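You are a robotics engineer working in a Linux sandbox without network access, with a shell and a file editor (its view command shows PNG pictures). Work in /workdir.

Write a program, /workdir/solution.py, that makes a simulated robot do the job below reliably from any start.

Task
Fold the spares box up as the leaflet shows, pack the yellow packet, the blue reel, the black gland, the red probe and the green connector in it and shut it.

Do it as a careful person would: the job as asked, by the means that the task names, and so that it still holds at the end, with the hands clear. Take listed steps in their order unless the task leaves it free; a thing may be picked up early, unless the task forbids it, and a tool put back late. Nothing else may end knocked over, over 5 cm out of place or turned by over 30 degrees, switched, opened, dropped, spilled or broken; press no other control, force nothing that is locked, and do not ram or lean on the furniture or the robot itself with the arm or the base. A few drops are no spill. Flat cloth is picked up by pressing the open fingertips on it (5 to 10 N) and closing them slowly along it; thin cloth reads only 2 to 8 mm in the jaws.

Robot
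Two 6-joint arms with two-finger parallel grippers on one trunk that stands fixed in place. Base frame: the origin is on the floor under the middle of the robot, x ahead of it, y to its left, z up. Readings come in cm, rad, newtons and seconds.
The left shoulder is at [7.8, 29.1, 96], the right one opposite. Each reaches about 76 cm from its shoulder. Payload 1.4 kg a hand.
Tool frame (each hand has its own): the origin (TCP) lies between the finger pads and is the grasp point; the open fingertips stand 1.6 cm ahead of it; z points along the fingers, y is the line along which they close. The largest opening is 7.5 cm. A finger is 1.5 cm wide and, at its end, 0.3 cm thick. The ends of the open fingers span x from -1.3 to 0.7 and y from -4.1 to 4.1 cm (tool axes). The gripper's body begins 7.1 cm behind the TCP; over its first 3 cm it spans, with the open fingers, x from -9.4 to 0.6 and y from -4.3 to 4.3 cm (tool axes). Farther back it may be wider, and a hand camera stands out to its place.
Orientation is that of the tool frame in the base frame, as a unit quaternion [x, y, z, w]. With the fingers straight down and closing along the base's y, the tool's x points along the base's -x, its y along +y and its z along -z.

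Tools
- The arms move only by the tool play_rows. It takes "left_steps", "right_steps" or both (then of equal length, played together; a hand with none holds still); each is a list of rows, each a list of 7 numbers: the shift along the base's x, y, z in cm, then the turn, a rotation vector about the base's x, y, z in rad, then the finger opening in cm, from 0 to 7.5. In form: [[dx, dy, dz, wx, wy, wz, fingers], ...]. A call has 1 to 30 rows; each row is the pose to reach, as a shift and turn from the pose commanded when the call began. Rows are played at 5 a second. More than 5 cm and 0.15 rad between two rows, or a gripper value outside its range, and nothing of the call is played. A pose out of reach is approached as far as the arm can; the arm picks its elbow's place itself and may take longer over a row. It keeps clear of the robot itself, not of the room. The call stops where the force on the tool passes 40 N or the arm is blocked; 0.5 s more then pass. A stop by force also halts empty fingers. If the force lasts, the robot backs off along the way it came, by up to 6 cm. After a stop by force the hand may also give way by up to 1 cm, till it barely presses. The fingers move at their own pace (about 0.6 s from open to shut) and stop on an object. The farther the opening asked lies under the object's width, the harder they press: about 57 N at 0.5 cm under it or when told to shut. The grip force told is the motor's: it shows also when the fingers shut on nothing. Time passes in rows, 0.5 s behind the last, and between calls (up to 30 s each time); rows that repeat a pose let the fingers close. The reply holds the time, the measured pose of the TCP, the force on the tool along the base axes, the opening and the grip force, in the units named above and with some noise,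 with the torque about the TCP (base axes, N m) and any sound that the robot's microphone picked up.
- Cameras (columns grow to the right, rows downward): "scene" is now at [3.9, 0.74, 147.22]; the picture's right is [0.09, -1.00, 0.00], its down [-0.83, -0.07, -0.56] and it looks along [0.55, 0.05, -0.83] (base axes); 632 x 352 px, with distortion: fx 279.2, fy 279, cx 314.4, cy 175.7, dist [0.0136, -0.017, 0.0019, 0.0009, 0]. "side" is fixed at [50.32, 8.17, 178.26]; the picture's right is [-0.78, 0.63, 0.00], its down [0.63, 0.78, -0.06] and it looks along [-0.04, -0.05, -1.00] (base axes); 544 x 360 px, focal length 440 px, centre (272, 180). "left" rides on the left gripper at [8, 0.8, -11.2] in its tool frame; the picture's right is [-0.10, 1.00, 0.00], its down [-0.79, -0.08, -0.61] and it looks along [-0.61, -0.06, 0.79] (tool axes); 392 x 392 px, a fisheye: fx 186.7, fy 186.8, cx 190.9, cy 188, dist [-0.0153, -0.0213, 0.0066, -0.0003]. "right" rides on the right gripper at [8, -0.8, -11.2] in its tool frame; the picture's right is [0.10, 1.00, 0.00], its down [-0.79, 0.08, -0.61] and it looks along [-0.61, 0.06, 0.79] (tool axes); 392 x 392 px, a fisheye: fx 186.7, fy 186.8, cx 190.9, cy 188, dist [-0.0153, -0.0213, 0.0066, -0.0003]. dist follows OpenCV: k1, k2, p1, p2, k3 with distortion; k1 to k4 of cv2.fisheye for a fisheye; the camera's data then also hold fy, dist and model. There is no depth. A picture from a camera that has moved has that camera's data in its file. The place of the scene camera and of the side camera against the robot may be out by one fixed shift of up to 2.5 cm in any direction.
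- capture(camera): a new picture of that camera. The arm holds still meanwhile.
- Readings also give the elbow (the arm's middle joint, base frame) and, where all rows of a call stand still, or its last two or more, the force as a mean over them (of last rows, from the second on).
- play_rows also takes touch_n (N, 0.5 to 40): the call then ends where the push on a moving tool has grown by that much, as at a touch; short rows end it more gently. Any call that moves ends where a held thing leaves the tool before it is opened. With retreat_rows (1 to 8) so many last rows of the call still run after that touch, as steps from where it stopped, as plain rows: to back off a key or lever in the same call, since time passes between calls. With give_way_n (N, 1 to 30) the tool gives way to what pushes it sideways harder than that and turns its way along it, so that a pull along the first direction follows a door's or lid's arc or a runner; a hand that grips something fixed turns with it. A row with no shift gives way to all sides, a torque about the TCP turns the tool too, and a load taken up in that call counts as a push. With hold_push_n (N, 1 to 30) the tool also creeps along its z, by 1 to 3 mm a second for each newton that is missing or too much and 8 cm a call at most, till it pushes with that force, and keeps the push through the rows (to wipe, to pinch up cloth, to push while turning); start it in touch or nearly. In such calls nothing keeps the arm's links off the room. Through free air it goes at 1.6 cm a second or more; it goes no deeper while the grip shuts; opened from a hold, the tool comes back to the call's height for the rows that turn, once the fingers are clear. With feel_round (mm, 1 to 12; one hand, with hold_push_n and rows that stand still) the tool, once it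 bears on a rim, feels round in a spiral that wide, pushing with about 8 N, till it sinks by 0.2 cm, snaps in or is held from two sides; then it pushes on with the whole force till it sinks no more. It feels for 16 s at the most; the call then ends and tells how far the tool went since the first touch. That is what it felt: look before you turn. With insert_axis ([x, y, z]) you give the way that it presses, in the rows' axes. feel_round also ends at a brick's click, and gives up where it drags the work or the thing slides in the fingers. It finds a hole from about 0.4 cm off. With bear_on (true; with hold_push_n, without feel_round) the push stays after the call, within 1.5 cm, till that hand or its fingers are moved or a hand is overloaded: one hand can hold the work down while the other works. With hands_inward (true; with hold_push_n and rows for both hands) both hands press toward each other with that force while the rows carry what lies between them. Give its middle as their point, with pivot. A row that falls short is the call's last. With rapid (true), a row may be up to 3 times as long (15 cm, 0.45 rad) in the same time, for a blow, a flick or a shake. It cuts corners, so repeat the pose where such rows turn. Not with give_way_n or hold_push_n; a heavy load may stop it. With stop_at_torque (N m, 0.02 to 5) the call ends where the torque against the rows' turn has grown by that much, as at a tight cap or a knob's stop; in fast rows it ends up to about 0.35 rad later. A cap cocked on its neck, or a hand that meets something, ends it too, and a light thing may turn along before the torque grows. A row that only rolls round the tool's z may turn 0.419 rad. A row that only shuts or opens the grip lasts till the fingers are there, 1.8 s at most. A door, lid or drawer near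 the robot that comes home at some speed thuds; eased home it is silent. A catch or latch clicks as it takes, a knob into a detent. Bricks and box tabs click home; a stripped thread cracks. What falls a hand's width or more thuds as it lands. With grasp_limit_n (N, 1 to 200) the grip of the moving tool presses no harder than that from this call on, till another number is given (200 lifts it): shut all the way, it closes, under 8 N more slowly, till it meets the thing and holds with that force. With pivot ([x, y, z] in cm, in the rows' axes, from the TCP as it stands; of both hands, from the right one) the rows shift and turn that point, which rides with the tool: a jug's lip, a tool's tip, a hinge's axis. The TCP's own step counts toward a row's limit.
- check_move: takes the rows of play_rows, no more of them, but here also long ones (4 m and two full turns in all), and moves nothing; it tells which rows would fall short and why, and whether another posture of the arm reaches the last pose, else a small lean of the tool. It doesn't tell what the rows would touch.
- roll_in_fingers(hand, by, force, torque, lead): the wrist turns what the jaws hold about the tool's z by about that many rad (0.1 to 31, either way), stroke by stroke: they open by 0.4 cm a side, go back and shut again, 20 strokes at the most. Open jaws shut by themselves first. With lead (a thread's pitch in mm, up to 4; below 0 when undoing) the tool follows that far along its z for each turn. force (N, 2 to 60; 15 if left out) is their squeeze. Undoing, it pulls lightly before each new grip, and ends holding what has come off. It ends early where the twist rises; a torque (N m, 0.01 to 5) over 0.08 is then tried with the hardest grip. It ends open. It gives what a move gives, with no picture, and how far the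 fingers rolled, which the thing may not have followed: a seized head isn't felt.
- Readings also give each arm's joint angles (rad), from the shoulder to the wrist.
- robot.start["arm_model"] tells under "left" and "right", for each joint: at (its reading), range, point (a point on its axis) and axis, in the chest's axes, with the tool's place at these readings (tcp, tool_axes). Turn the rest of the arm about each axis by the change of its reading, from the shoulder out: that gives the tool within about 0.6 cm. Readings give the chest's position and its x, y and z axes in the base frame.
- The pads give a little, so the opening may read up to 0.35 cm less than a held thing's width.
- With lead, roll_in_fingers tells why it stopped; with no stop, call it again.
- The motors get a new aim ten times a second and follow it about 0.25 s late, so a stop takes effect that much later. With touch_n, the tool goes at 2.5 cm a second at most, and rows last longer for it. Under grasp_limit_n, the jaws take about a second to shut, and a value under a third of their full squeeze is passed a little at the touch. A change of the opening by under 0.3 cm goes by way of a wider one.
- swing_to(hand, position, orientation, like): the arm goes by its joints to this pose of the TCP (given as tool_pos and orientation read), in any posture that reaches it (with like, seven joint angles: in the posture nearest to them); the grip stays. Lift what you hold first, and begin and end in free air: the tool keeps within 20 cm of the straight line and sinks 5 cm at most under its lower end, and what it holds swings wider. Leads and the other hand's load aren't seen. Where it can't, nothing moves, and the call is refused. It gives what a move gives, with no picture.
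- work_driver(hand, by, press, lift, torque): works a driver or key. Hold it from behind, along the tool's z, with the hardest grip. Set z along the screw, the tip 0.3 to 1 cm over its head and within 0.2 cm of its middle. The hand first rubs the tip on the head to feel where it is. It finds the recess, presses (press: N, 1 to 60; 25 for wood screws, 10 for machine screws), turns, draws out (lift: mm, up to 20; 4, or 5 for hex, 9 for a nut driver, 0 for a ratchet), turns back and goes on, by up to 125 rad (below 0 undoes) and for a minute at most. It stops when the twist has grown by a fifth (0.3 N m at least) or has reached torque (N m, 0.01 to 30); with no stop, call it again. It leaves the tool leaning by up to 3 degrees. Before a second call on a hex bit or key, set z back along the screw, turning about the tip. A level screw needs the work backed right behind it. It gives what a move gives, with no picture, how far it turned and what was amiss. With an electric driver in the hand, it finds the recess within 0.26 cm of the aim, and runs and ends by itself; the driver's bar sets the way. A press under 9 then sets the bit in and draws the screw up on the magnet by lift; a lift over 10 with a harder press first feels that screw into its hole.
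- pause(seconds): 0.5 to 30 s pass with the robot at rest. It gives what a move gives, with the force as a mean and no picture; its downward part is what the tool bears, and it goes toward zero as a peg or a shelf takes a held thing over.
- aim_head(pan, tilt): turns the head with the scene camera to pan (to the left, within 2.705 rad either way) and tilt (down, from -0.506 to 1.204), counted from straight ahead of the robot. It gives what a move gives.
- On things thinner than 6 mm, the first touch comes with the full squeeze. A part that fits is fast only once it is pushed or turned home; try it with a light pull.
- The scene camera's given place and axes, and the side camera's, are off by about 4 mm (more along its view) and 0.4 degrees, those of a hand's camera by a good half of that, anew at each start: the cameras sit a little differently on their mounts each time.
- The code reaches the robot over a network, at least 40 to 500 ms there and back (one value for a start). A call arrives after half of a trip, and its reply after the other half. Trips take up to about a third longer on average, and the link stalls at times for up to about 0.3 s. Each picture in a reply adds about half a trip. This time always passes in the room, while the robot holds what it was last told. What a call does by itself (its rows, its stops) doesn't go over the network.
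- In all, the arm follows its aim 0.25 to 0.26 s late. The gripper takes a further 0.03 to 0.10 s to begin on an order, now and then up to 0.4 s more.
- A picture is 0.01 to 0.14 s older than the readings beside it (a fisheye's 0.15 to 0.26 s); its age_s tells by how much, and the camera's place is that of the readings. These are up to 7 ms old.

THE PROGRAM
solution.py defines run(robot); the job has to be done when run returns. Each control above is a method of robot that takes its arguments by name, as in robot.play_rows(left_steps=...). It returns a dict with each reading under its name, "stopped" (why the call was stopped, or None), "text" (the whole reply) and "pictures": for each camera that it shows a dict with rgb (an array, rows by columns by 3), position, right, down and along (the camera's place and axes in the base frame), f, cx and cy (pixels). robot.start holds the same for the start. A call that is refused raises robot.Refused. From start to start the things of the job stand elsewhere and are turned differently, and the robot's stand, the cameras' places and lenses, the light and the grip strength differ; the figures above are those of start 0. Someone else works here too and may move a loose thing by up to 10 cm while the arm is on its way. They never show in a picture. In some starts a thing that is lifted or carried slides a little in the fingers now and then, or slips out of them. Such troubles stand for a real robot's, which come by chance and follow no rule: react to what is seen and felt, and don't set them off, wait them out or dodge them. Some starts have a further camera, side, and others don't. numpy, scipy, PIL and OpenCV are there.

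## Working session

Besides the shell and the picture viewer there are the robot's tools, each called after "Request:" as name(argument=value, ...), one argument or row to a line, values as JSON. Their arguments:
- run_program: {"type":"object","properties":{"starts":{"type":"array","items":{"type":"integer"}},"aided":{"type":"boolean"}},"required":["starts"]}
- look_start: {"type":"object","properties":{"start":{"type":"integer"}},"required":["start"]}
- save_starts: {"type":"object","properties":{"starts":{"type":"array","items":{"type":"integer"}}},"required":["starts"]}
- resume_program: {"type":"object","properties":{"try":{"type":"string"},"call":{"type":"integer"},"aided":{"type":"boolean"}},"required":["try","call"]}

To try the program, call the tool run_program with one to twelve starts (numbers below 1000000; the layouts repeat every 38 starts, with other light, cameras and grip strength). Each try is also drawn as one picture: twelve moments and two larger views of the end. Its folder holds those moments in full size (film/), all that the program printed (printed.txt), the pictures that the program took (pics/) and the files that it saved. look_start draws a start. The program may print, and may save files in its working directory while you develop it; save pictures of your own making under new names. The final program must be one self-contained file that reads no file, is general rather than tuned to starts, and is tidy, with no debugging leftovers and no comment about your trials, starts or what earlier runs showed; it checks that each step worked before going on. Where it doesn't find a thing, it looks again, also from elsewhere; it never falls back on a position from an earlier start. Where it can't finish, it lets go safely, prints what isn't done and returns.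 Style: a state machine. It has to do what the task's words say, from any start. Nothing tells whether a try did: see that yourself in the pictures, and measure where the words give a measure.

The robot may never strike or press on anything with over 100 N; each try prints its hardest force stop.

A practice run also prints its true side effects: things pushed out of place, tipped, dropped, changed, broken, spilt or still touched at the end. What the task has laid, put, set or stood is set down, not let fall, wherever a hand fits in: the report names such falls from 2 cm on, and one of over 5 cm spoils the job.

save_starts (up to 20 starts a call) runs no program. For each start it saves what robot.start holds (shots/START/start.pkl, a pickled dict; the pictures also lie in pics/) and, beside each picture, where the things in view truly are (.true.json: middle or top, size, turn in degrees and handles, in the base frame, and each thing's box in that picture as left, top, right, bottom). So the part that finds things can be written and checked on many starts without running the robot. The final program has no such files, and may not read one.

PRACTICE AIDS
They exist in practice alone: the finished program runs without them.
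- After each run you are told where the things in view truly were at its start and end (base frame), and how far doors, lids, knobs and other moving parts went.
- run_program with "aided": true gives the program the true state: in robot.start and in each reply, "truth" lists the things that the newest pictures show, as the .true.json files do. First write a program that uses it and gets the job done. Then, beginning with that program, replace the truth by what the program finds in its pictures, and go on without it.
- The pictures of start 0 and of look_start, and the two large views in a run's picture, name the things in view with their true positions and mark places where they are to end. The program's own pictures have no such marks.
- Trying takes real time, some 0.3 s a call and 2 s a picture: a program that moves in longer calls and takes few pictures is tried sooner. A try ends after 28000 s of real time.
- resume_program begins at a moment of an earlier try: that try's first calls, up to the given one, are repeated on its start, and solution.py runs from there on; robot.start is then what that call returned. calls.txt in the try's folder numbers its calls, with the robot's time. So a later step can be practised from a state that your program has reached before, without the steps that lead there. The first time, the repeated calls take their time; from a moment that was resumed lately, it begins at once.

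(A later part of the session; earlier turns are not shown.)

```bash
cd /workdir && cat src/ops.py src/ops2.py
```

```text
from rig import *
class Crease:
    def __init__(s,g,arms,name,hinge,out,L,along=(0,),top=53):
        s.g,s.arms,s.name,s.hinge,s.out,s.L,s.along,s.top=g,arms,name,V(*hinge,0),V(*out,0),L,along,top
        best=-99
        for arm in arms:
            for s.u in along:
                for s.sg in (1,-1):
                    for s.lean in (0,-10,10,-20):
                        s.locate(); m=arm.margin([s.W(a,gap,F,z,x) for a,gap,F,z,x in ((0,7,0,6,-1),(-3.5,7,21,.3,-1),(25,5,16,.3,-1),(top,4,12,.3,-2),(top,1,12,.3,-1),(36,1,14,.3,-4.5),(top,4,0,2,-2))])
                        v=min(m,2)-abs(s.lean)*.03-abs(s.u)*.05
                        if v>best: best=v; pick=(arm,s.u,s.sg,s.lean,m)
        s.arm,s.u,s.sg,s.lean,m=pick; s.locate(); print(name,s.arm.name,pick[1:])
    def locate(s):
        B=s.g.box(); s.H=app(B,s.hinge+np.cross(Z_,s.out)*s.u); s.o=B[:3,:3]@s.out
    def R(s,a): return axes(s.o*sind(a)-Z_*cosd(a),s.sg*s.o)@turn(Y_,s.lean*max(a,0)/s.top)
    def at(s,gap): return V(.15-.55*np.sign(s.lean),-s.sg*(gap/2+.15),1.58)
    def W(s,a,gap,F=0,z=.28,x=-.4,cmd=None):
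        return way(s.H+s.o*x+Z_*z,s.R(a),gap if cmd is None else cmd,-Z_*F,s.at(gap))
    def rep(s,t,F=0):
        p=s.arm.point(s.at(s.arm.gap),-Z_*F)-s.H; y=s.arm.pose(-Z_*F)[:3,1]*s.sg
        print(' %s(%.2f %.2f a%.0f g%.2f f%.0f)>%.0f'%(t,p@s.o,p[2],np.degrees(np.arcsin(y[2])),s.arm.gap,s.arm.get('finger_force'),s.g.now(s.name)),end='')
    def stroke(s,tilt,th=0,first=False):
        W=s.W; arm=s.arm; s.locate(); w=s.L*cosd(max(0,th-8))+1.2; a0=-3.5 if th<25 else 0; x=-.3
        if first: arm.travel(W(a0,w,0,6,x))
        arm.go(W(a0,w,0,6,x),W(a0,w,0,3.5,x)); arm.settle(W(a0,w,0,1.3,x)); s.g.watch(s.name)
        arm.go(W(a0,w,0,1,x),W(a0,w,0,-.3,x),hold=1,step=.4); s.rep('touch',arm.get('force')[2])
        p=arm.point(s.at(w),-Z_*arm.get('force')[2]); s.H[2]=p[2]-.28; x=(p-s.H)@s.o
        arm.go(W(a0,w,14,x=x),step=.6)
        arm.go(W(a0,s.L*cosd(th)+.2,14,x=x,cmd=0),hold=3+int(th/15),grasp_limit_n=7); s.rep('grip',14); w=arm.gap
        arm.go(W(a0*.7,w,22,x=x,cmd=0)); arm.go(W(a0*.7,w,22,x=x,cmd=0),hold=1,grasp_limit_n=12); w=arm.gap
        arm.go(*[W(a,w,22-a/5,x=x,cmd=0) for a in np.linspace(0,tilt,4)[1:]],rot=.1); s.rep('up',12)
        if arm.gap<s.L*.7:
            arm.go(W(tilt,arm.gap*.5,12,x=x,cmd=0),hold=3,grasp_limit_n=25); s.rep('squeeze',12)
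        w=arm.gap; held=arm.get('finger_force')>3 and w>.12; arm.trim=np.zeros(6)
        arm.go(W(tilt,w+.4,3),W(tilt,w+2,0,.9,-.3),W(tilt,w+2,0,3,-2),W(tilt*.5,w+2,0,7,-2),hold=1); print(' rest',s.g.now(s.name))
        return tilt+np.degrees(np.arccos(min(1,max(0,w+.3*(w>1)-.25*(w<=1))/s.L))) if held else 0
    def bend(s,top,th=45,r0=1.3):
        arm=s.arm; s.locate(); w=min(7.5,s.L*cosd(th-12)+2); mid=V(.15,0,1.58)
        def G(a,x,r,gap,F=0): return way(s.H+Z_*.14+s.o*(x-r*sind(a))+Z_*r*cosd(a),s.R(a),gap,-Z_*F,mid)
        arm.go(G(0,w/2-1,6.5,w)); arm.settle(G(0,w/2-1,r0+1,w)); arm.go(G(0,w/2-1,r0,w))
        arm.go(*[G(0,(w/2-1)*t,r0,w*t) for t in (.75,.5,.25,0)],hold=3,grasp_limit_n=30); s.rep('grip')
        arm.go(*[G(a,0,r0,0,2) for a in np.linspace(0,top,5)[1:]],rot=.1,hold=1); s.rep('bent',2); arm.trim=np.zeros(6)
        arm.go(G(top,0,r0,1.5),G(top*.6,0,r0+1,3),G(top*.3,0,4,4),G(top*.3,0,8,4),hold=1); print(' rest',s.g.now(s.name),s.g.angles())
    def deep(s,tilt,th,dmax=3.5,wait=0):
        W=s.W; arm=s.arm; s.locate(); e=s.L*cosd(max(0,th-8)); d=min(dmax,7.5-e-.7); w=d+e+.7; a0=-3; x=-d
        arm.go(W(a0,w,0,7,x),W(a0,w,0,3.5,x)); arm.settle(W(a0,w,0,1.3,x)); s.g.watch(s.name)
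        arm.go(W(a0,w,0,1,x),W(a0,w,0,-.3,x),hold=1,step=.4); s.rep('touch',arm.get('force')[2])
        p=arm.point(s.at(w),-Z_*arm.get('force')[2]); s.H[2]=p[2]-.28; x=(p-s.H)@s.o
        arm.go(W(a0,w,16,x=x),step=.6)
        arm.go(W(a0,d+s.L*cosd(th),16,x=x,cmd=0),hold=4,grasp_limit_n=7); s.rep('grip',16)
        for a in np.linspace(0,tilt,4)[1:]:
            arm.go(W(a,arm.gap-.3,20-a/8,x=x,cmd=0),rot=.1,grasp_limit_n=10); s.rep('up',15)
        for k in range(8):
            w=arm.gap; n=max(0,w-1.2); arm.go(W(tilt,n,15,x=x),hold=2,grasp_limit_n=25); s.rep('sq',15)
            if arm.gap>w-.25: break
        if wait: s.g.take(s.g.r.pause(seconds=wait)); s.rep('wait',15)
        w=arm.gap; arm.trim=np.zeros(6)
        arm.go(W(tilt,w+1,6,x=x),W(tilt,w+2,0,.6,x),W(tilt,d+3,0,1,x),W(tilt*.5,d+3,0,3,x),W(tilt*.5,d+3,0,7,x),hold=1); print(' rest',s.g.now(s.name),s.g.angles())
    def pull(s,th,tilt=48,wait=0,dmax=9):
        W=s.W; arm=s.arm; L=s.L; s.locate(); e=L*cosd(max(0,th-6)); slack=.9; flat=th<8; deep=th>55
        d=min(dmax,.8 if flat else L+.4 if deep else 2.0,7.55-e-slack); w=d-.15+e+slack; a0=-3.3 if flat else -1.5; F=21 if flat else 19
        if deep: tilt=min(tilt,36)
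        arm.go(W(a0,w,0,7,-d),W(a0,w,0,3.5,-d)); arm.settle(W(a0,w,0,1.2,-d)); s.g.watch(s.name)
        arm.go(W(a0,w,0,-.3,-d),hold=1,step=.5); s.rep('touch',3)
        p=arm.point(s.at(w),-Z_*3)-s.H; s.H[2]+=p[2]-(.4 if flat else .28); x=p@s.o
        arm.go(W(a0,w,F,x=x),step=.6); 
        def span(a,ang): return (d+L*cosd(ang))*cosd(a)+L*sind(ang)*sind(a)-.15 if ang<90+a else d*sind(ang)/sind(ang-a)
        def press(a): return F-(F-11.5)*max(0,a-10)/40
        if deep:
            arm.go(*[W(a,min(w-.3*k-.3,span(a,ang)),press(a),x=x) for k,(a,ang) in enumerate(((3,max(th,70)),(14,85),(25,100),(tilt,122)))],rot=.1,grasp_limit_n=25); s.rep('up',F-4)
        else:
            low=L-.4 if flat else 0
            arm.go(W(a0,span(a0,th),F,x=x,cmd=low),hold=3,grasp_limit_n=7); s.rep('grip',F)
            if flat: arm.go(*[W(a,span(0,0)-.15,F,x=x,cmd=low) for a in (-3,-2.7,-2.4,-2.1,-1.8,-1.5,-1.2,-.8,-.4,0,1,2,3.5)]); s.rep('sweep',F)
            w=arm.gap; d=max(0,w+.15-L*cosd(th)); al=np.degrees(np.arctan2(L*sind(th),d+L*cosd(th)))-a0; ways=[]
            arm.go(W(3.5*flat,w,F,x=x,cmd=low),grasp_limit_n=11)
            for a in np.linspace(3.5,tilt,9)[1:]:
                ang=a+al+np.degrees(np.arcsin(min(1,d*sind(a+al)/L))); ways.append(W(a,span(a,ang),press(a),x=x,cmd=low*.8))
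            arm.go(*ways,rot=.14,step=4,hold=1); s.rep('up',press(tilt)); print(' [%.0f]'%ang,end='')
        if deep or th>30 and arm.gap>1:
            w=arm.gap; n=max(1,int(w/.9)); arm.go(*[W(tilt,w*t,press(tilt),x=x,cmd=w*t if deep else 0) for t in np.linspace(1,.2,n+1)[1:]],W(tilt,w*.2,press(tilt),x=x,cmd=0),hold=3,grasp_limit_n=30); s.rep('sq',press(tilt))
            if wait: s.g.take(s.g.r.pause(seconds=wait)); s.rep('wait',15)
        w=arm.gap; arm.trim=np.zeros(6); x=(arm.point(s.at(w))-s.H)@s.o; wide=min(7.5,max(w+1,3-x))
        arm.go(W(tilt,w,3,x=x,cmd=min(7.5,w+.5)),W(tilt,wide,0,.8,x),W(tilt*.5,wide,0,3,x),W(tilt*.5,wide,0,7,x),hold=1); print(' rest %.0f'%s.g.now(s.name),s.g.angles())
    def make(s,goal=80,wait=0,dmax=9):
        s.arm.travel(s.W(0,7,0,7,-1.5))
        for k in range(7):
            if k and th>55: return
            s.g.watch(s.name); th=s.g.now(s.name)
            if th>goal: return
            s.pull(th,s.top,wait*(th>50),dmax)
    def fold(s,top=56):
        p=s.stroke(s.top,0,True); p=s.stroke(s.top,.57*p-12); s.bend(top)
    def set(s,goal=130):
        th=0
        for k in range(6):
            peak=s.stroke(s.top,th,k==0)
            if peak>goal: return True
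            th=max(th,.57*peak-12)
def drag(g,x,y,yaw):
    B=g.box(); G=frame(turn(Z_,yaw),(x,y,72)); ends=sorted([V(0,-10,.28),V(0,18,.28)],key=lambda p:-app(B,p)[1]); R={}; P={}
    for arm,p in zip(g.arms,ends):
        def make(tilt):
            d=app(B,p)+app(G,p)-2*V(6,30*SIDE[arm.name],0); return [way(app(T,p)+Z_*z,lean(np.degrees(np.arctan2(d[1],d[0])),tilt),0) for T in (B,G) for z in (5,0)]
        W=make(*choose(arm,make,[(t,) for t in (0,10,20,30)],2)); R[arm]=W[0].T[:3,:3]; P[arm]=p; arm.travel(W[0])
    def both(T,z,F=0,drag=0,**kw): g.move({a:[way(app(t,P[a])+Z_*z,R[a],0,-Z_*F+drag*F*unit(app(G,P[a])-app(B,P[a]))) for t in T] for a in g.arms},**kw)
    both([B],1); both([B],-.5,step=.4,grasp_limit_n=200); both([B],0,8,step=.6)
    both([blend(B,G,t) for t in np.linspace(0,1,5)[1:]],0,8,.35,step=1.2); both([G],0,8); both([G],0,0,step=.6); both([G],6)
    print('drag',g.angles())
def park(g,*arms):
    for a in arms or g.arms: a.travel(way((30,30*SIDE[a.name],92),lean(0)))
def choose(arm,make,options,cap=2.5):
    "first option with the best margin"
    best=max(options,key=lambda o:min(cap,arm.margin(make(*o)))); m=arm.margin(make(*best))
    print(' <%s %.1f>'%(best,m),end=''); return best
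def hold(g,arm,p,tilt=30,F=25):
    "press the shut fingertips on the card at p (box frame), leaning away from the other hand"
    B=g.box(); P=app(B,p); away=B[:3,1]*np.sign(B[1,1])*SIDE[arm.name]; z=-Z_*cosd(tilt)-away*sind(tilt)
    def make(roll):
        R=axes(z,np.cross(Z_,away))@turn(Z_,roll); return [way(P+away*2+Z_*8,R,0),way(P+Z_*.8,R,0),way(P,R,0,-Z_*F)]
    W=make(*choose(arm,make,[(r,) for r in (90,-90,60,-60,120,-120,0,180)]))
    arm.travel(W[0]); arm.settle(W[1]); arm.go(Way(frame(None,-Z_*.5)@W[2].T),step=.4); arm.go(W[2],hold=1,step=.4,grasp_limit_n=200); print('  hold',arm.get('force'),app(inv(B),arm.point()))
    return W
def ear(g,arm,sx,sy,top=145,r=4.2,h=3.0,log=0):
    B=g.box(); name='%s %s ear'%('right' if sx>0 else 'left','back' if sy>0 else 'front'); side=name.split()[0]+' side'; g.watch(side,name)
    th=g.now(side)
    def pt(f,r,n,th=90):
        d=V(-sx*sind(f),sy*cosd(f),0); N=V(sx*cosd(f),sy*sind(f),0)
        return app(B,V(sx*(9.15+h*cosd(th)),sy*6.83,h)+d*r+N*n)
    def make(az,tilt):
        rad=pt(70,r,0)-V(6,30*SIDE[arm.name],0); rad[2]=0
        R=turn(B[:3,0],-sy*18)@turn(np.cross(rad,Z_),tilt)@lean(az*SIDE[arm.name])
        W=[way(pt(0,r,2,th)+Z_*4,R,0),way(pt(0,r,2,th),R,0)]+[way(pt(f,r,.7),R,0) for f in np.linspace(0,top,11)]
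        return W+[way(pt(f,r,.9),R,0) for f in np.linspace(top,70,5)[1:]]+[way(pt(70,r,1.2)+Z_*4,R,0)]
    W=make(*choose(arm,make,[(a,t) for t in (0,8,16,24) for a in (70,55,40)],1.5))
    arm.travel(W[0]); arm.go(W[1]); g.watch(side,name)
    for w in (W[2:6],W[6:9],W[9:13]):
        arm.go(*w,step=1.2,hold=1)
        if log: print(g.angles(),app(inv(B),arm.point()),app(inv(B),app(w[-1].T,TIP))); g.snap('scene')
    arm.go(*W[13:],step=1.5); print(name,g.angles())

def carry(g,name,x,y,z=72,yaw=None):
    t=g.T[name]; c=V(*t['centre']); sz=t['size']; az=t['yaw']+(90 if sz[0]<sz[1] else 0); w=min(sz[:2])
    arm=max(g.arms,key=lambda a:c[1]*SIDE[a.name]); P=V(c[0],c[1],72.4); Q=V(x,y,z+.45)
    def make(a,b,tilt): return [way(P+Z_*8,lean(a,tilt),w+2),way(P,lean(a,tilt),w+2),way(Q+Z_*8,lean(b,tilt),0),way(Q,lean(b,tilt),0)]
    W=make(*choose(arm,make,[(az+k,az+k if yaw is None else yaw+m,t) for t in (0,15,30) for k in (0,180) for m in (0,180)],1.5))
    arm.travel(W[0]); arm.settle(Way(frame(None,Z_*2.5)@W[1].T)); arm.go(W[1],step=1.5); arm.go(Way(None,0),hold=3,grasp_limit_n=15); print('  grip',name,arm.gap)
    arm.go(Way(W[0].T)); arm.travel(W[2],80); arm.settle(Way(frame(None,Z_*1.5)@W[3].T)); arm.go(W[3],step=.8,hold=1); arm.go(Way(None,w+1),hold=2); arm.go(Way(W[2].T))
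def front(g,arm):
    B=g.box(); Y=B[:3,1]; g.watch('front wall','inner wall','wall top')
    def make(sg,t0):
        def R(t): return axes(Y*sind(t)-Z_*cosd(t),sg*Y)
        def W(y,z,t,gap=0,F=0): return way(app(B,(0,y,z)),R(t),gap,Y*F,V(.15,sg*(gap/2+.15),1.58))
        A=[W(-20,6,t0),W(-19.5,.6,t0),W(-16.5,.6,t0)]
        L=[W(-7.15-r*cosd(a),.14+r*sind(a),t0*(1-a/180)) for a,r in ((15,9),(30,8.7),(45,8.5),(60,8.5),(75,8.5),(90,8.5))]
        O=[W(-6.8+3.8*sind(a),5.3+3.8*cosd(a),t0/2*max(0,1-a/90),gap) for a,gap in ((25,1.5),(50,3),(75,4.5),(100,5.2),(120,4.6),(140,3.6))]
        S=[W(-5.3,1.8,0,2.4),W(-6.2,1.6,0,1)]
        return A+L+O+S+[W(-5.6,1.6,0,2.5),W(-5.6,8,0,2.5)]
    W=make(*choose(arm,make,[(sg,t) for t in (40,30) for sg in (1,-1)]))
    arm.travel(W[0]); arm.go(W[1],hold=1,step=1.5)
    for k,w in enumerate(W[2:-2]):
        arm.go(w,step=1.2,hold=1); g.snap('side'); g.snap(arm.name); print(k,[round(g.now(n)) for n in ('front wall','wall top','inner wall','left side','right side','left front ear','right front ear')],g.T['spares box']['centre'],arm.get('force'),arm.gap)
    arm.go(Way(None,0),hold=3,grasp_limit_n=40); print('sq',g.angles(),arm.gap)
    arm.go(W[-2],hold=1); arm.go(W[-1]); print('rel',g.angles())

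def shift(g,arm,sx,x,y,yaw,Y=0):
    "move the box by a standing side"
    for k in range(2):
        B=g.box(); G=frame(turn(Z_,yaw),(x,y,72)); E=inv(B)@G
        if np.linalg.norm(E[:3,3])<1.2 and abs(rotvec(E[:3,:3])[2])<.05: return
        def make(sg,tilt):
            R=axes(-Z_,sg*X_)@turn(Y_,tilt); W=lambda T,z,gap,dx=0:way(app(T,(sx*(9.15+dx),Y,z)),T[:3,:3]@R,gap)
            return [W(B,8,5,.7),W(B,2.6,5,.7),W(B,2.6,0,.2)]+[W(blend(B,G,t),2.7,0) for t in (.33,.66,1)]+[W(G,2.6,4,.5),W(G,8,4,.5)]
        W=make(*choose(arm,make,[(sg,t) for t in (0,10,-10,20,-20) for sg in (1,-1)],1.5))
        arm.travel(W[0]); arm.settle(W[1]); arm.go(W[2],hold=4,grasp_limit_n=30); arm.go(*W[3:5],step=1.5); arm.settle(W[5]); arm.go(W[6],hold=2); arm.go(W[7]); print('shift',g.angles())
from ops import *
S_=np.arange(0,7.1,.2)
FINGERS=np.array([[x,sg*np.interp(s,(0,1.58,3.58,7.1),(.3,.7,1.3,2.3)),1.58-s] for s in S_ for sg in (1,-1) for x in (.7,np.interp(s,(0,1.58,4.1,5.8,7.1),(-.4,-2,-4,-6,-9.5)))])-TIP
def contact(H,o,w,L,th,R,M,gap=0,bite=1.4,floor=72.4):
    "way in which the shut fingers bear on a panel folded by th"
    rad=o*cosd(th)+w*sind(th); N=w*cosd(th)-o*sind(th); P=FINGERS@R.T; a,b=P@rad,P@N
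    for e in np.arange(bite,-1,-.1):
        on=a<=e
        if not on.any(): break
        k=np.argmax(np.where(on,b,-9)); n=b[k]+.14; p=H+rad*(L-e)-N*n
        if (k<4 or np.linalg.norm(P[k])<bite+.3) and p[2]>=floor: break
    F=N*M/(L-e+a[k])*100
    if k>=4:
        slope=np.degrees(np.arctan2(n,max(e,.01))); F=F-rad*np.linalg.norm(F)*np.tan(np.radians(np.clip(slope-30,0,40)))
    return way(p,R,0,F)
def free(arm,ways):
    rows=[]
    for w in ways:
        T=arm.aim(w); rows.append([*map(float,T[:3,3]-arm.cmd[:3,3]),*map(float,rotvec(T[:3,:3]@arm.cmd[:3,:3].T)),0.])
    r=arm.rig.r.check_move(**{arm.name+'_steps':rows}); bad=[str(v) for k,v in r.items() if 'short' in k]
    if bad: print('   check',bad[0][-90:])
    return not bad
def pick(arm,make,options,cap=1.5):
    ranked=sorted(options,key=lambda o:-min(cap,arm.margin(make(*o))))
    for o in ranked[:8]:
        W=make(*o); assert arm.margin(W)>0; arm.travel(W[0])
        if free(arm,W[1::2]): break
    print(' <%s %.1f>'%(o,arm.margin(W)),end=''); return o
def over(g,arm,name,hinge,out,L,M,top=176,wait=2,log=1,u=(0,),end=1):
    g.watch(name); B=g.box(); th0=g.now(name); o=B[:3,:3]@V(*out,0); ax=np.cross(Z_,o); ax*=np.sign(ax[1])*SIDE[arm.name]
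    def make(tilt,away,roll,du):
        H=app(B,V(*hinge,.14))+ax*du; z=-Z_-o*np.tan(np.radians(tilt))-ax*np.tan(np.radians(away)); R=axes(z,np.cross(o,Z_))@turn(Z_,roll)
        law=lambda t:M*min(1,(t-th0+5)/40)*(.5+.5*t/130)*(1+(end-1)*max(0,t-top+20)/20)
        W=[contact(H,o,Z_,L,t,R,law(t)) for t in np.linspace(th0,top,13)]; s=frame(None,o*1.5)@W[0].T
        return [Way(frame(None,Z_*8)@s,0),Way(s)]+W+[Way(frame(None,Z_*.4)@contact(H,o,Z_,L,t,R,0).T) for t in np.linspace(top,85,5)[1:]]+[Way(frame(None,Z_*5)@contact(H,o,Z_,L,85,R,0).T)]
    W=make(*pick(arm,make,[(t,a,r,du) for t in (10,0,-10,-20) for du in u for a in (18,8) for r in (0,180,30,-30,150,-150,60,-60,120,-120,90,-90)]))
    arm.settle(Way(frame(None,Z_*.7)@W[1].T)); arm.go(W[1])
    for k in range(2,15,2):
        arm.go(*W[max(2,k-1):k+1],step=1,hold=1)
        if log:
            g.snap('side'); g.watch(name); F=arm.get('force'); e=arm.point(TIP,W[k].push)-app(W[k].T,TIP)
            print('\n   %.0f/%.0f F %.1f %.1f ff %.1f %.1f err %.1f %.1f %.1f'%(g.now(name),th0+(top-th0)*(k-2)/12,F@o,F[2],-W[k].push@o,-W[k].push[2],e@o,e@ax,e[2]),g.T['spares box']['centre'],g.T['spares box']['yaw'],end='')
    g.take(g.r.pause(seconds=wait)); arm.trim=np.zeros(6); arm.go(*W[15:],step=1.5,hold=1); g.snap('side'); print('\n',name,g.angles())
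def first(g,arms,name,hinge,out,L,along=(0,),goal=25):
    c=Crease(g,arms,name,hinge,out,L,along,48); c.arm.travel(c.W(0,7,0,7,-1.5))
    for k in range(4):
        g.watch(name); th=g.now(name)
        if th>goal: return
        c.pull(th,48,0,.8 if goal<25 else 1.5)

def ear(g,arm,sx,sy,top=145,r=4.2,h=2.6,log=0):
    name='%s %s ear'%('right' if sx>0 else 'left','back' if sy>0 else 'front'); side=name.split()[0]+' side'; g.watch(side,name); B=g.box()
    th=g.now(side); f0=g.now(name)
    def pt(f,r,n,th=90):
        d=V(-sx*sind(f),sy*cosd(f),0); N=V(sx*cosd(f),sy*sind(f),0)
        return app(B,V(sx*(9.15+h*cosd(th)),sy*6.83,h)+d*r+N*n)
    def make(az,tilt):
        rad=pt(70,r,0)-V(6,30*SIDE[arm.name],0); rad[2]=0
        R=turn(B[:3,0],-sy*18)@turn(np.cross(rad,Z_),tilt)@lean(az*SIDE[arm.name])
        W=[way(pt(f0,r,2.3,th)+Z_*4.5,R,0),way(pt(f0,r,2.3,th),R,0)]+[way(pt(f,r,.7),R,0) for f in np.linspace(f0,top,11)]
        return W+[way(pt(f,r,.9),R,0) for f in np.linspace(top,70,5)[1:]]+[way(pt(70,r,1.2)+Z_*4.5,R,0)]
    W=make(*choose(arm,make,[(a,t) for t in (0,8,16,24) for a in (70,55,40)],1.5))
    arm.travel(W[0]); arm.go(W[1]); arm.go(*W[2:13],step=1.5,hold=1)
    arm.go(*W[13:],step=1.5); g.snap('side'); print(name,g.angles())
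def front(g,arm,M=.3,r=3.4):
    g.watch('front wall','inner wall','wall top'); B=g.box(); Y=B[:3,1]
    def make(sg,t0):
        def R(t): return axes(Y*sind(t)-Z_*cosd(t),sg*Y)
        def W(y,z,t,gap=0,F=0,a=0): return way(app(B,(0,y,z)),R(t),gap,F*(Y*cosd(a)-Z_*sind(a)),V(.15,sg*(gap/2+.15),1.58))
        A=[W(-20,6,t0),W(-19.5,.6,t0),W(-16.5,.6,t0)]
        L=[W(-7.15-r*cosd(a),.14+r*sind(a),t0-a/12,0,2,a-90) for a,r in ((15,9),(30,8.7),(45,8.6),(60,8.6),(75,8.6),(90,8.6))]
        O=[]
        for a in (25,45,65,85,100,115,130,145,160):
            wt=np.interp(a,(0,90,180),(0,20,90)); y=-7.15+.65*sind(wt)+r*sind(a)+.25*cosd(a); z=5.27+.65*cosd(wt)+r*cosd(a)+.15*sind(a); t=np.interp(a,(45,90,135,160),(t0-8,20,8,0))
            gap=max(0,(y+7.3+np.interp(a,(60,100),(1,0)))/cosd(t)-.15)*min(1,a/65)
            O.append(W(y-.5*(a>150)*cosd(a),z,t,gap,M/r*100*np.interp(a,(0,60,100,160),(.5,1,1,.5)),min(a,np.interp(a,(90,160),(90,40)))))
        return A+L+O+[W(-6.2,2.2,0,1),W(-5.6,2.2,0,2.5),W(-5.6,8,0,2.5)]
    W=make(*choose(arm,make,[(sg,t) for t in (40,30) for sg in (1,-1)]))
    def say(k): g.snap('side'); print(k,[round(g.now(n)) for n in ('front wall','wall top','inner wall','left side','right side','left front ear','right front ear')],g.T['spares box']['centre'],arm.get('force'),arm.gap,arm.get('finger_force'),app(inv(B),arm.point(w.at))-app(inv(B)@w.T,w.at))
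    arm.travel(W[0]); arm.go(W[1],hold=1,step=1.5); arm.go(*W[2:8],step=1.5)
    for k,w in enumerate(W[8:-2]):
        arm.go(w,step=1.2,hold=1,grasp_limit_n=40); say(k)
    arm.go(Way(None,0),hold=3,grasp_limit_n=40); say('sq'); print(g.st['text'][-300:])
    arm.go(W[-2],hold=1); arm.go(W[-1]); g.snap('side'); print('rel',g.angles())
def inward(B,arm,lean_):
    "fingers close along the box's X, the hand leans away from the other one"
    to=-B[:3,1]*np.sign(B[1,1])*SIDE[arm.name]; z=-Z_*cosd(lean_)+to*sind(lean_); return axes(z,np.cross(z,-to))
def hold(g,arm,p,tilt=30,F=20):
    B=g.box(); P=app(B,p); R=inward(B,arm,tilt); at=V(.6,0,1.58)
    W=[way(P+Z_*8,R,0,at=at),way(P+Z_*.8,R,0,at=at),way(P,R,0,-Z_*F,at)]; print(' <%.1f>'%arm.margin(W),end='')
    arm.travel(W[0]); arm.settle(W[1]); arm.go(Way(frame(None,-Z_*.5)@W[2].T),step=.4); arm.go(W[2],hold=1,step=.4,grasp_limit_n=200); print('  hold',arm.get('force'),app(inv(B),arm.point(at)))
    return W
def ear(g,arm,sx,sy,r=3.8,h=2.4,shut=1.0,log=0):
    name='%s %s ear'%('right' if sx>0 else 'left','back' if sy>0 else 'front'); side=name.split()[0]+' side'; g.watch(side,name); B=g.box()
    th=g.now(side); f0=g.now(name)
    def make(lean_,tilt):
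        R=turn(B[:3,1],tilt)@inward(B,arm,lean_); sg=-np.sign(R[:,1]@B[:3,0])*sx
        def W(f,n,gap,up=0,F=0):
            d=V(-sx*sind(f),sy*cosd(f),0); N=V(sx*cosd(f),sy*sind(f),0)
            return way(app(B,V(sx*9.15,sy*6.83,h+up)+d*r+N*n),R,gap,-B[:3,:3]@N*F,V(.15,sg*gap/2,1.58))
        A=[W(f0,2.6,0,4.5),W(f0,2.6,0)]+[W(f,1,gap,0,1) for f,gap in zip(np.linspace(f0,60,5),(0,0,1,3,5.5))]
        A+=[W(f,n,gap,0,1.5) for f,n,gap in ((80,1,6),(100,1,5.5),(115,.8,4.6),(130,.6,3.8))]
        mid=lambda gap,up=0,y=3.5:way(app(B,V(sx*(9.15-gap/2+.3),sy*y,h+up)),R,gap)
        return A+[mid(2.6,0,3.8),mid(shut),mid(3.5,0,4),W(110,1,5.5),W(85,1.2,6),W(85,1.2,6,5)]
    W=make(*choose(arm,make,[(l,t) for l in (30,22) for t in (0,8,-8)],1.5))
    def say(k):
        if log: g.snap('side'); g.watch(name); print('   ',k,'%.0f %.0f'%(g.now(name),g.now(side)),arm.gap,arm.get('finger_force'),app(inv(B),arm.point(W[k].at))-app(inv(B)@W[k].T,W[k].at))
    arm.travel(W[0]); arm.settle(W[1]); say(1); arm.go(*W[2:7],step=1.5,hold=1); say(6); arm.go(*W[7:11],step=1.2,hold=1); say(10); arm.go(*W[11:13],step=.8,hold=3,grasp_limit_n=25); say(12)
    arm.go(*W[13:],step=1.5); g.snap('side'); print(name,g.angles())
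def front(g,arm,M=.25,r=3.4):
    g.watch('front wall','inner wall','wall top'); B=g.box(); Y=B[:3,1]
    def make(sg,t0):
        def R(t): return axes(Y*sind(t)-Z_*cosd(t),sg*Y)
        def W(y,z,t,gap=0,F=0,a=0): return way(app(B,(0,y,z)),R(t),gap,F*(Y*cosd(a)-Z_*sind(a)),V(.15,sg*(gap/2+.15),1.58))
        A=[W(-20,6,t0),W(-19.5,.6,t0),W(-16.5,.6,t0)]
        L=[W(-7.15-r*cosd(a),.14+r*sind(a),t0,0,2,a-90) for a,r in ((15,9),(30,8.7),(45,8.5),(60,8.3),(75,8.3),(90,8.3))]
        O=[W(-5.3,8.3,t0,7,3,0),W(-4.3,7.6,t0,7,4,20)]
        for a in (65,85,100,115,130,145,160):
            wt=np.interp(a,(0,90,180),(0,20,90)); y=-7.15+.65*sind(wt)+r*sind(a)+.25*cosd(a); z=5.27+.65*cosd(wt)+r*cosd(a)+.15*sind(a); t=np.interp(a,(85,135,160),(t0,15,0))
            gap=(y+7.3)/cosd(t)-.15
            O.append(W(y,z,t,gap,M/r*100*np.interp(a,(0,60,100,160),(.5,1,1.2,.7)),np.interp(a,(65,100,160),(45,65,40))))
        return A+L+O+[W(-6.2,2.2,0,1),W(-5.6,2.2,0,2.5),W(-5.6,8,0,2.5)]
    W=make(*choose(arm,make,[(sg,t) for t in (35,30) for sg in (1,-1)]))
    def say(k): g.snap('side'); print(k,[round(g.now(n)) for n in ('front wall','wall top','inner wall','left side','right side','left front ear','right front ear')],g.T['spares box']['centre'],arm.get('force'),arm.gap,arm.get('finger_force'),app(inv(B),arm.point(w.at))-app(inv(B)@w.T,w.at))
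    arm.travel(W[0]); arm.go(W[1],hold=1,step=1.5); arm.go(*W[2:8],step=1.5)
    for k,w in enumerate(W[8:-2]):
        arm.go(w,step=1.2,hold=1,grasp_limit_n=40); say(k)
    arm.go(Way(None,0),hold=3,grasp_limit_n=40); print(g.st['text'][-200:]); say('sq')
    arm.go(W[-2],hold=1); arm.go(W[-1]); g.snap('side'); print('rel',g.angles())
def shell(x,y,z): return [[a,b,c] for a in x for b in y for c in z]
HAND=np.array(shell((-8.4,-6.4,-4.4,-2.4,-.4),(-3.5,-1.2,1.2,3.5),(-8,-10))+shell((-6.4,-2.4),(-2,2),(-12,-14.5,-17,-19.5))+shell((7.5,9),(-1,1),(-11,-13))+shell((0,2.5,5),(0,),(-14,))+shell((-.3,),(0,),(1,-1,-3,-5))+shell((-2.5,),(0,),(-2.5,-5))+shell((-5,-7),(0,),(-5.5,)))
def apart(arm,W):
    other=arm.rig.left if arm is arm.rig.right else arm.rig.right; Q=app(other.pose(),HAND)
    P=np.concatenate([app(w.T,HAND) for w in W]); return np.sqrt(((P[:,None]-Q)**2).sum(-1).min())-2.5
def choose(arm,make,options,cap=1.5):
    best=(-99,)
    for o in options:
        W=make(*o); m=arm.margin(W)
        if m>best[0]: d=apart(arm,W); best=max(best,(min(m,d,cap),m,d,o),key=lambda b:b[0])
        if best[0]>=cap: break
    print(' <%s %.1f %.1f>'%(best[3],best[1],best[2]),end=''); return best[3]
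def pick(arm,make,options):
    o=choose(arm,make,options); arm.travel(make(*o)[0]); return o
def ear(g,arm,sx,sy,shut=.9,log=0):
    name='%s %s ear'%('right' if sx>0 else 'left','back' if sy>0 else 'front'); side=name.split()[0]+' side'; g.watch(side,name); B=g.box()
    f0=g.now(name); out=B[:3,0]*sx
    def turned(lean_,tilt,roll):
        R=turn(np.cross(out,Z_),-tilt)@inward(B,arm,lean_); return R@turn(Z_,roll*np.sign(-R[:,1]@out))
    def lead(o): return (FINGERS[:4*18]@turned(*o[:3]).T@-out).max()
    def make(lean_,tilt,roll,late):
        def W(f,r,n,gap,up=0,F=0):
            t=np.clip((f-35)/55,0,1); R=turned(lean_,tilt+(late-tilt)*t,roll*(1-t)); sg=-np.sign(inward(B,arm,0)[:,1]@out)
            d=V(-sx*sind(f),sy*cosd(f),0); N=V(sx*cosd(f),sy*sind(f),0)
            return way(app(B,V(sx*9.15,sy*6.83,1.2+t+up)+d*r+N*n),R,gap,-B[:3,:3]@N*F,V(.15,sg*gap/2,1.58))
        A=[W(f0,4.9,2.4,0,5.5),W(f0,4.9,2.4,0)]+[W(f,4.9,.7,0,0,1.5) for f in np.linspace(f0,50,5)]
        A+=[W(f,r,n,gap,0,1.5) for f,r,n,gap in ((70,4.7,.8,3),(90,4.4,1,6.5),(110,4.2,.8,5.4),(130,4,.6,3.9))]
        mid=lambda gap,y=3.5,x=0:way(app(B,V(sx*(9.15-gap/2+.3-x),sy*y,2.2)),turned(lean_,late,0),gap)
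        return A+[mid(2.6,3.8),mid(shut),mid(shut,3.5,.5),mid(3.2,4,.6),W(110,4,1.2,5.5),W(85,4,1.4,6),W(85,4,1.4,6,4.5)]
    opts=[(l,t,r,e) for l in (30,22) for t in (20,12,5,-3) for r in (0,30,60,90) for e in (0,-8,8)]
    opts.sort(key=lambda o:max(lead(o),.62)+o[2]/3000+abs(o[3])/100); o=choose(arm,make,opts,1.2); W=make(*o); print('lead %.2f'%lead(o))
    def say(k):
        if log: g.snap('side'); g.watch(name); print('   ',k,'%.0f %.0f'%(g.now(name),g.now(side)),arm.gap,arm.get('finger_force'),app(inv(B),arm.point(W[k].at))-app(inv(B)@W[k].T,W[k].at))
    arm.travel(W[0]); arm.settle(W[1]); arm.go(*W[2:7],step=1.5,hold=1); say(6); arm.go(*W[7:11],step=1.2,hold=1); say(10); arm.go(*W[11:13],step=.8,hold=6,grasp_limit_n=25); say(12)
    arm.go(*W[13:],step=1.5); g.snap('side'); print(name,g.angles())
def front(g,arm,M=.22,r=3.2):
    g.watch('front wall','inner wall','wall top'); B=g.box(); Y=B[:3,1]
    def make(sg,t0):
        def R(t): return axes(Y*sind(t)-Z_*cosd(t),sg*Y)
        def W(y,z,t,gap=0,F=0,a=0): return way(app(B,(0,y,z)),R(t),gap,F*(Y*cosd(a)-Z_*sind(a)),V(.15,sg*(gap/2+.15),1.58))
        A=[W(-20,6,t0),W(-19.5,.6,t0),W(-16.5,.6,t0)]
        L=[W(-7.15-r*cosd(a),.14+r*sind(a),t0,gap,1.5,a-90) for a,r,gap in ((15,8.8,0),(30,8.5,0),(45,8.2,0),(60,8,1.5),(75,8,2.5),(90,8,3.5))]
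        O=[W(-5.5,7.8,t0,4.6,2.5,10),W(-4.5,7.3,t0,5.4,3.5,25)]
        for a in (72,88,102,116,130,145,160):
            wt=np.interp(a,(0,90,180),(0,20,70)); y=-7.15+.65*sind(wt)+r*sind(a)+.25*cosd(a); z=5.27+.65*cosd(wt)+r*cosd(a)+.15*sind(a); t=np.interp(a,(85,135,160),(t0,15,0))
            gap=(y+7.3)/cosd(t)-.15
            O.append(W(y,z,t,gap,M/r*100*np.interp(a,(0,60,100,160),(.5,.8,1.3,1)),np.interp(a,(65,100,160),(45,70,60))))
        return A+L+O+[W(-6.2,2.2,0,1),W(-5.6,2.2,0,2.5),W(-5.6,8,0,2.5)]
    W=make(*choose(arm,make,[(sg,t) for t in (35,30) for sg in (1,-1)]))
    def say(k): g.snap('side'); print(k,[round(g.now(n)) for n in ('front wall','wall top','inner wall','left side','right side','left front ear','right front ear')],g.T['spares box']['centre'],arm.get('force'),arm.gap,arm.get('finger_force'),app(inv(B),arm.point(w.at))-app(inv(B)@w.T,w.at))
    arm.travel(W[0]); arm.go(W[1],hold=1,step=1.5); arm.go(*W[2:8],step=1.5,ramp=True)
    for k,w in enumerate(W[8:-2]):
        arm.go(w,step=1.2,hold=1,grasp_limit_n=60,ramp=True); say(k)
    arm.go(Way(None,0),hold=3); print({k:v for k,v in g.st.items() if 'left' not in k and 'right' not in k and k not in ('text','truth','pictures','arm_model') and 'chest' not in k}); say('sq'); g.snap(arm.name)
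    arm.go(W[-2],hold=1); arm.go(W[-1]); g.snap('side'); print('rel',g.angles())
```

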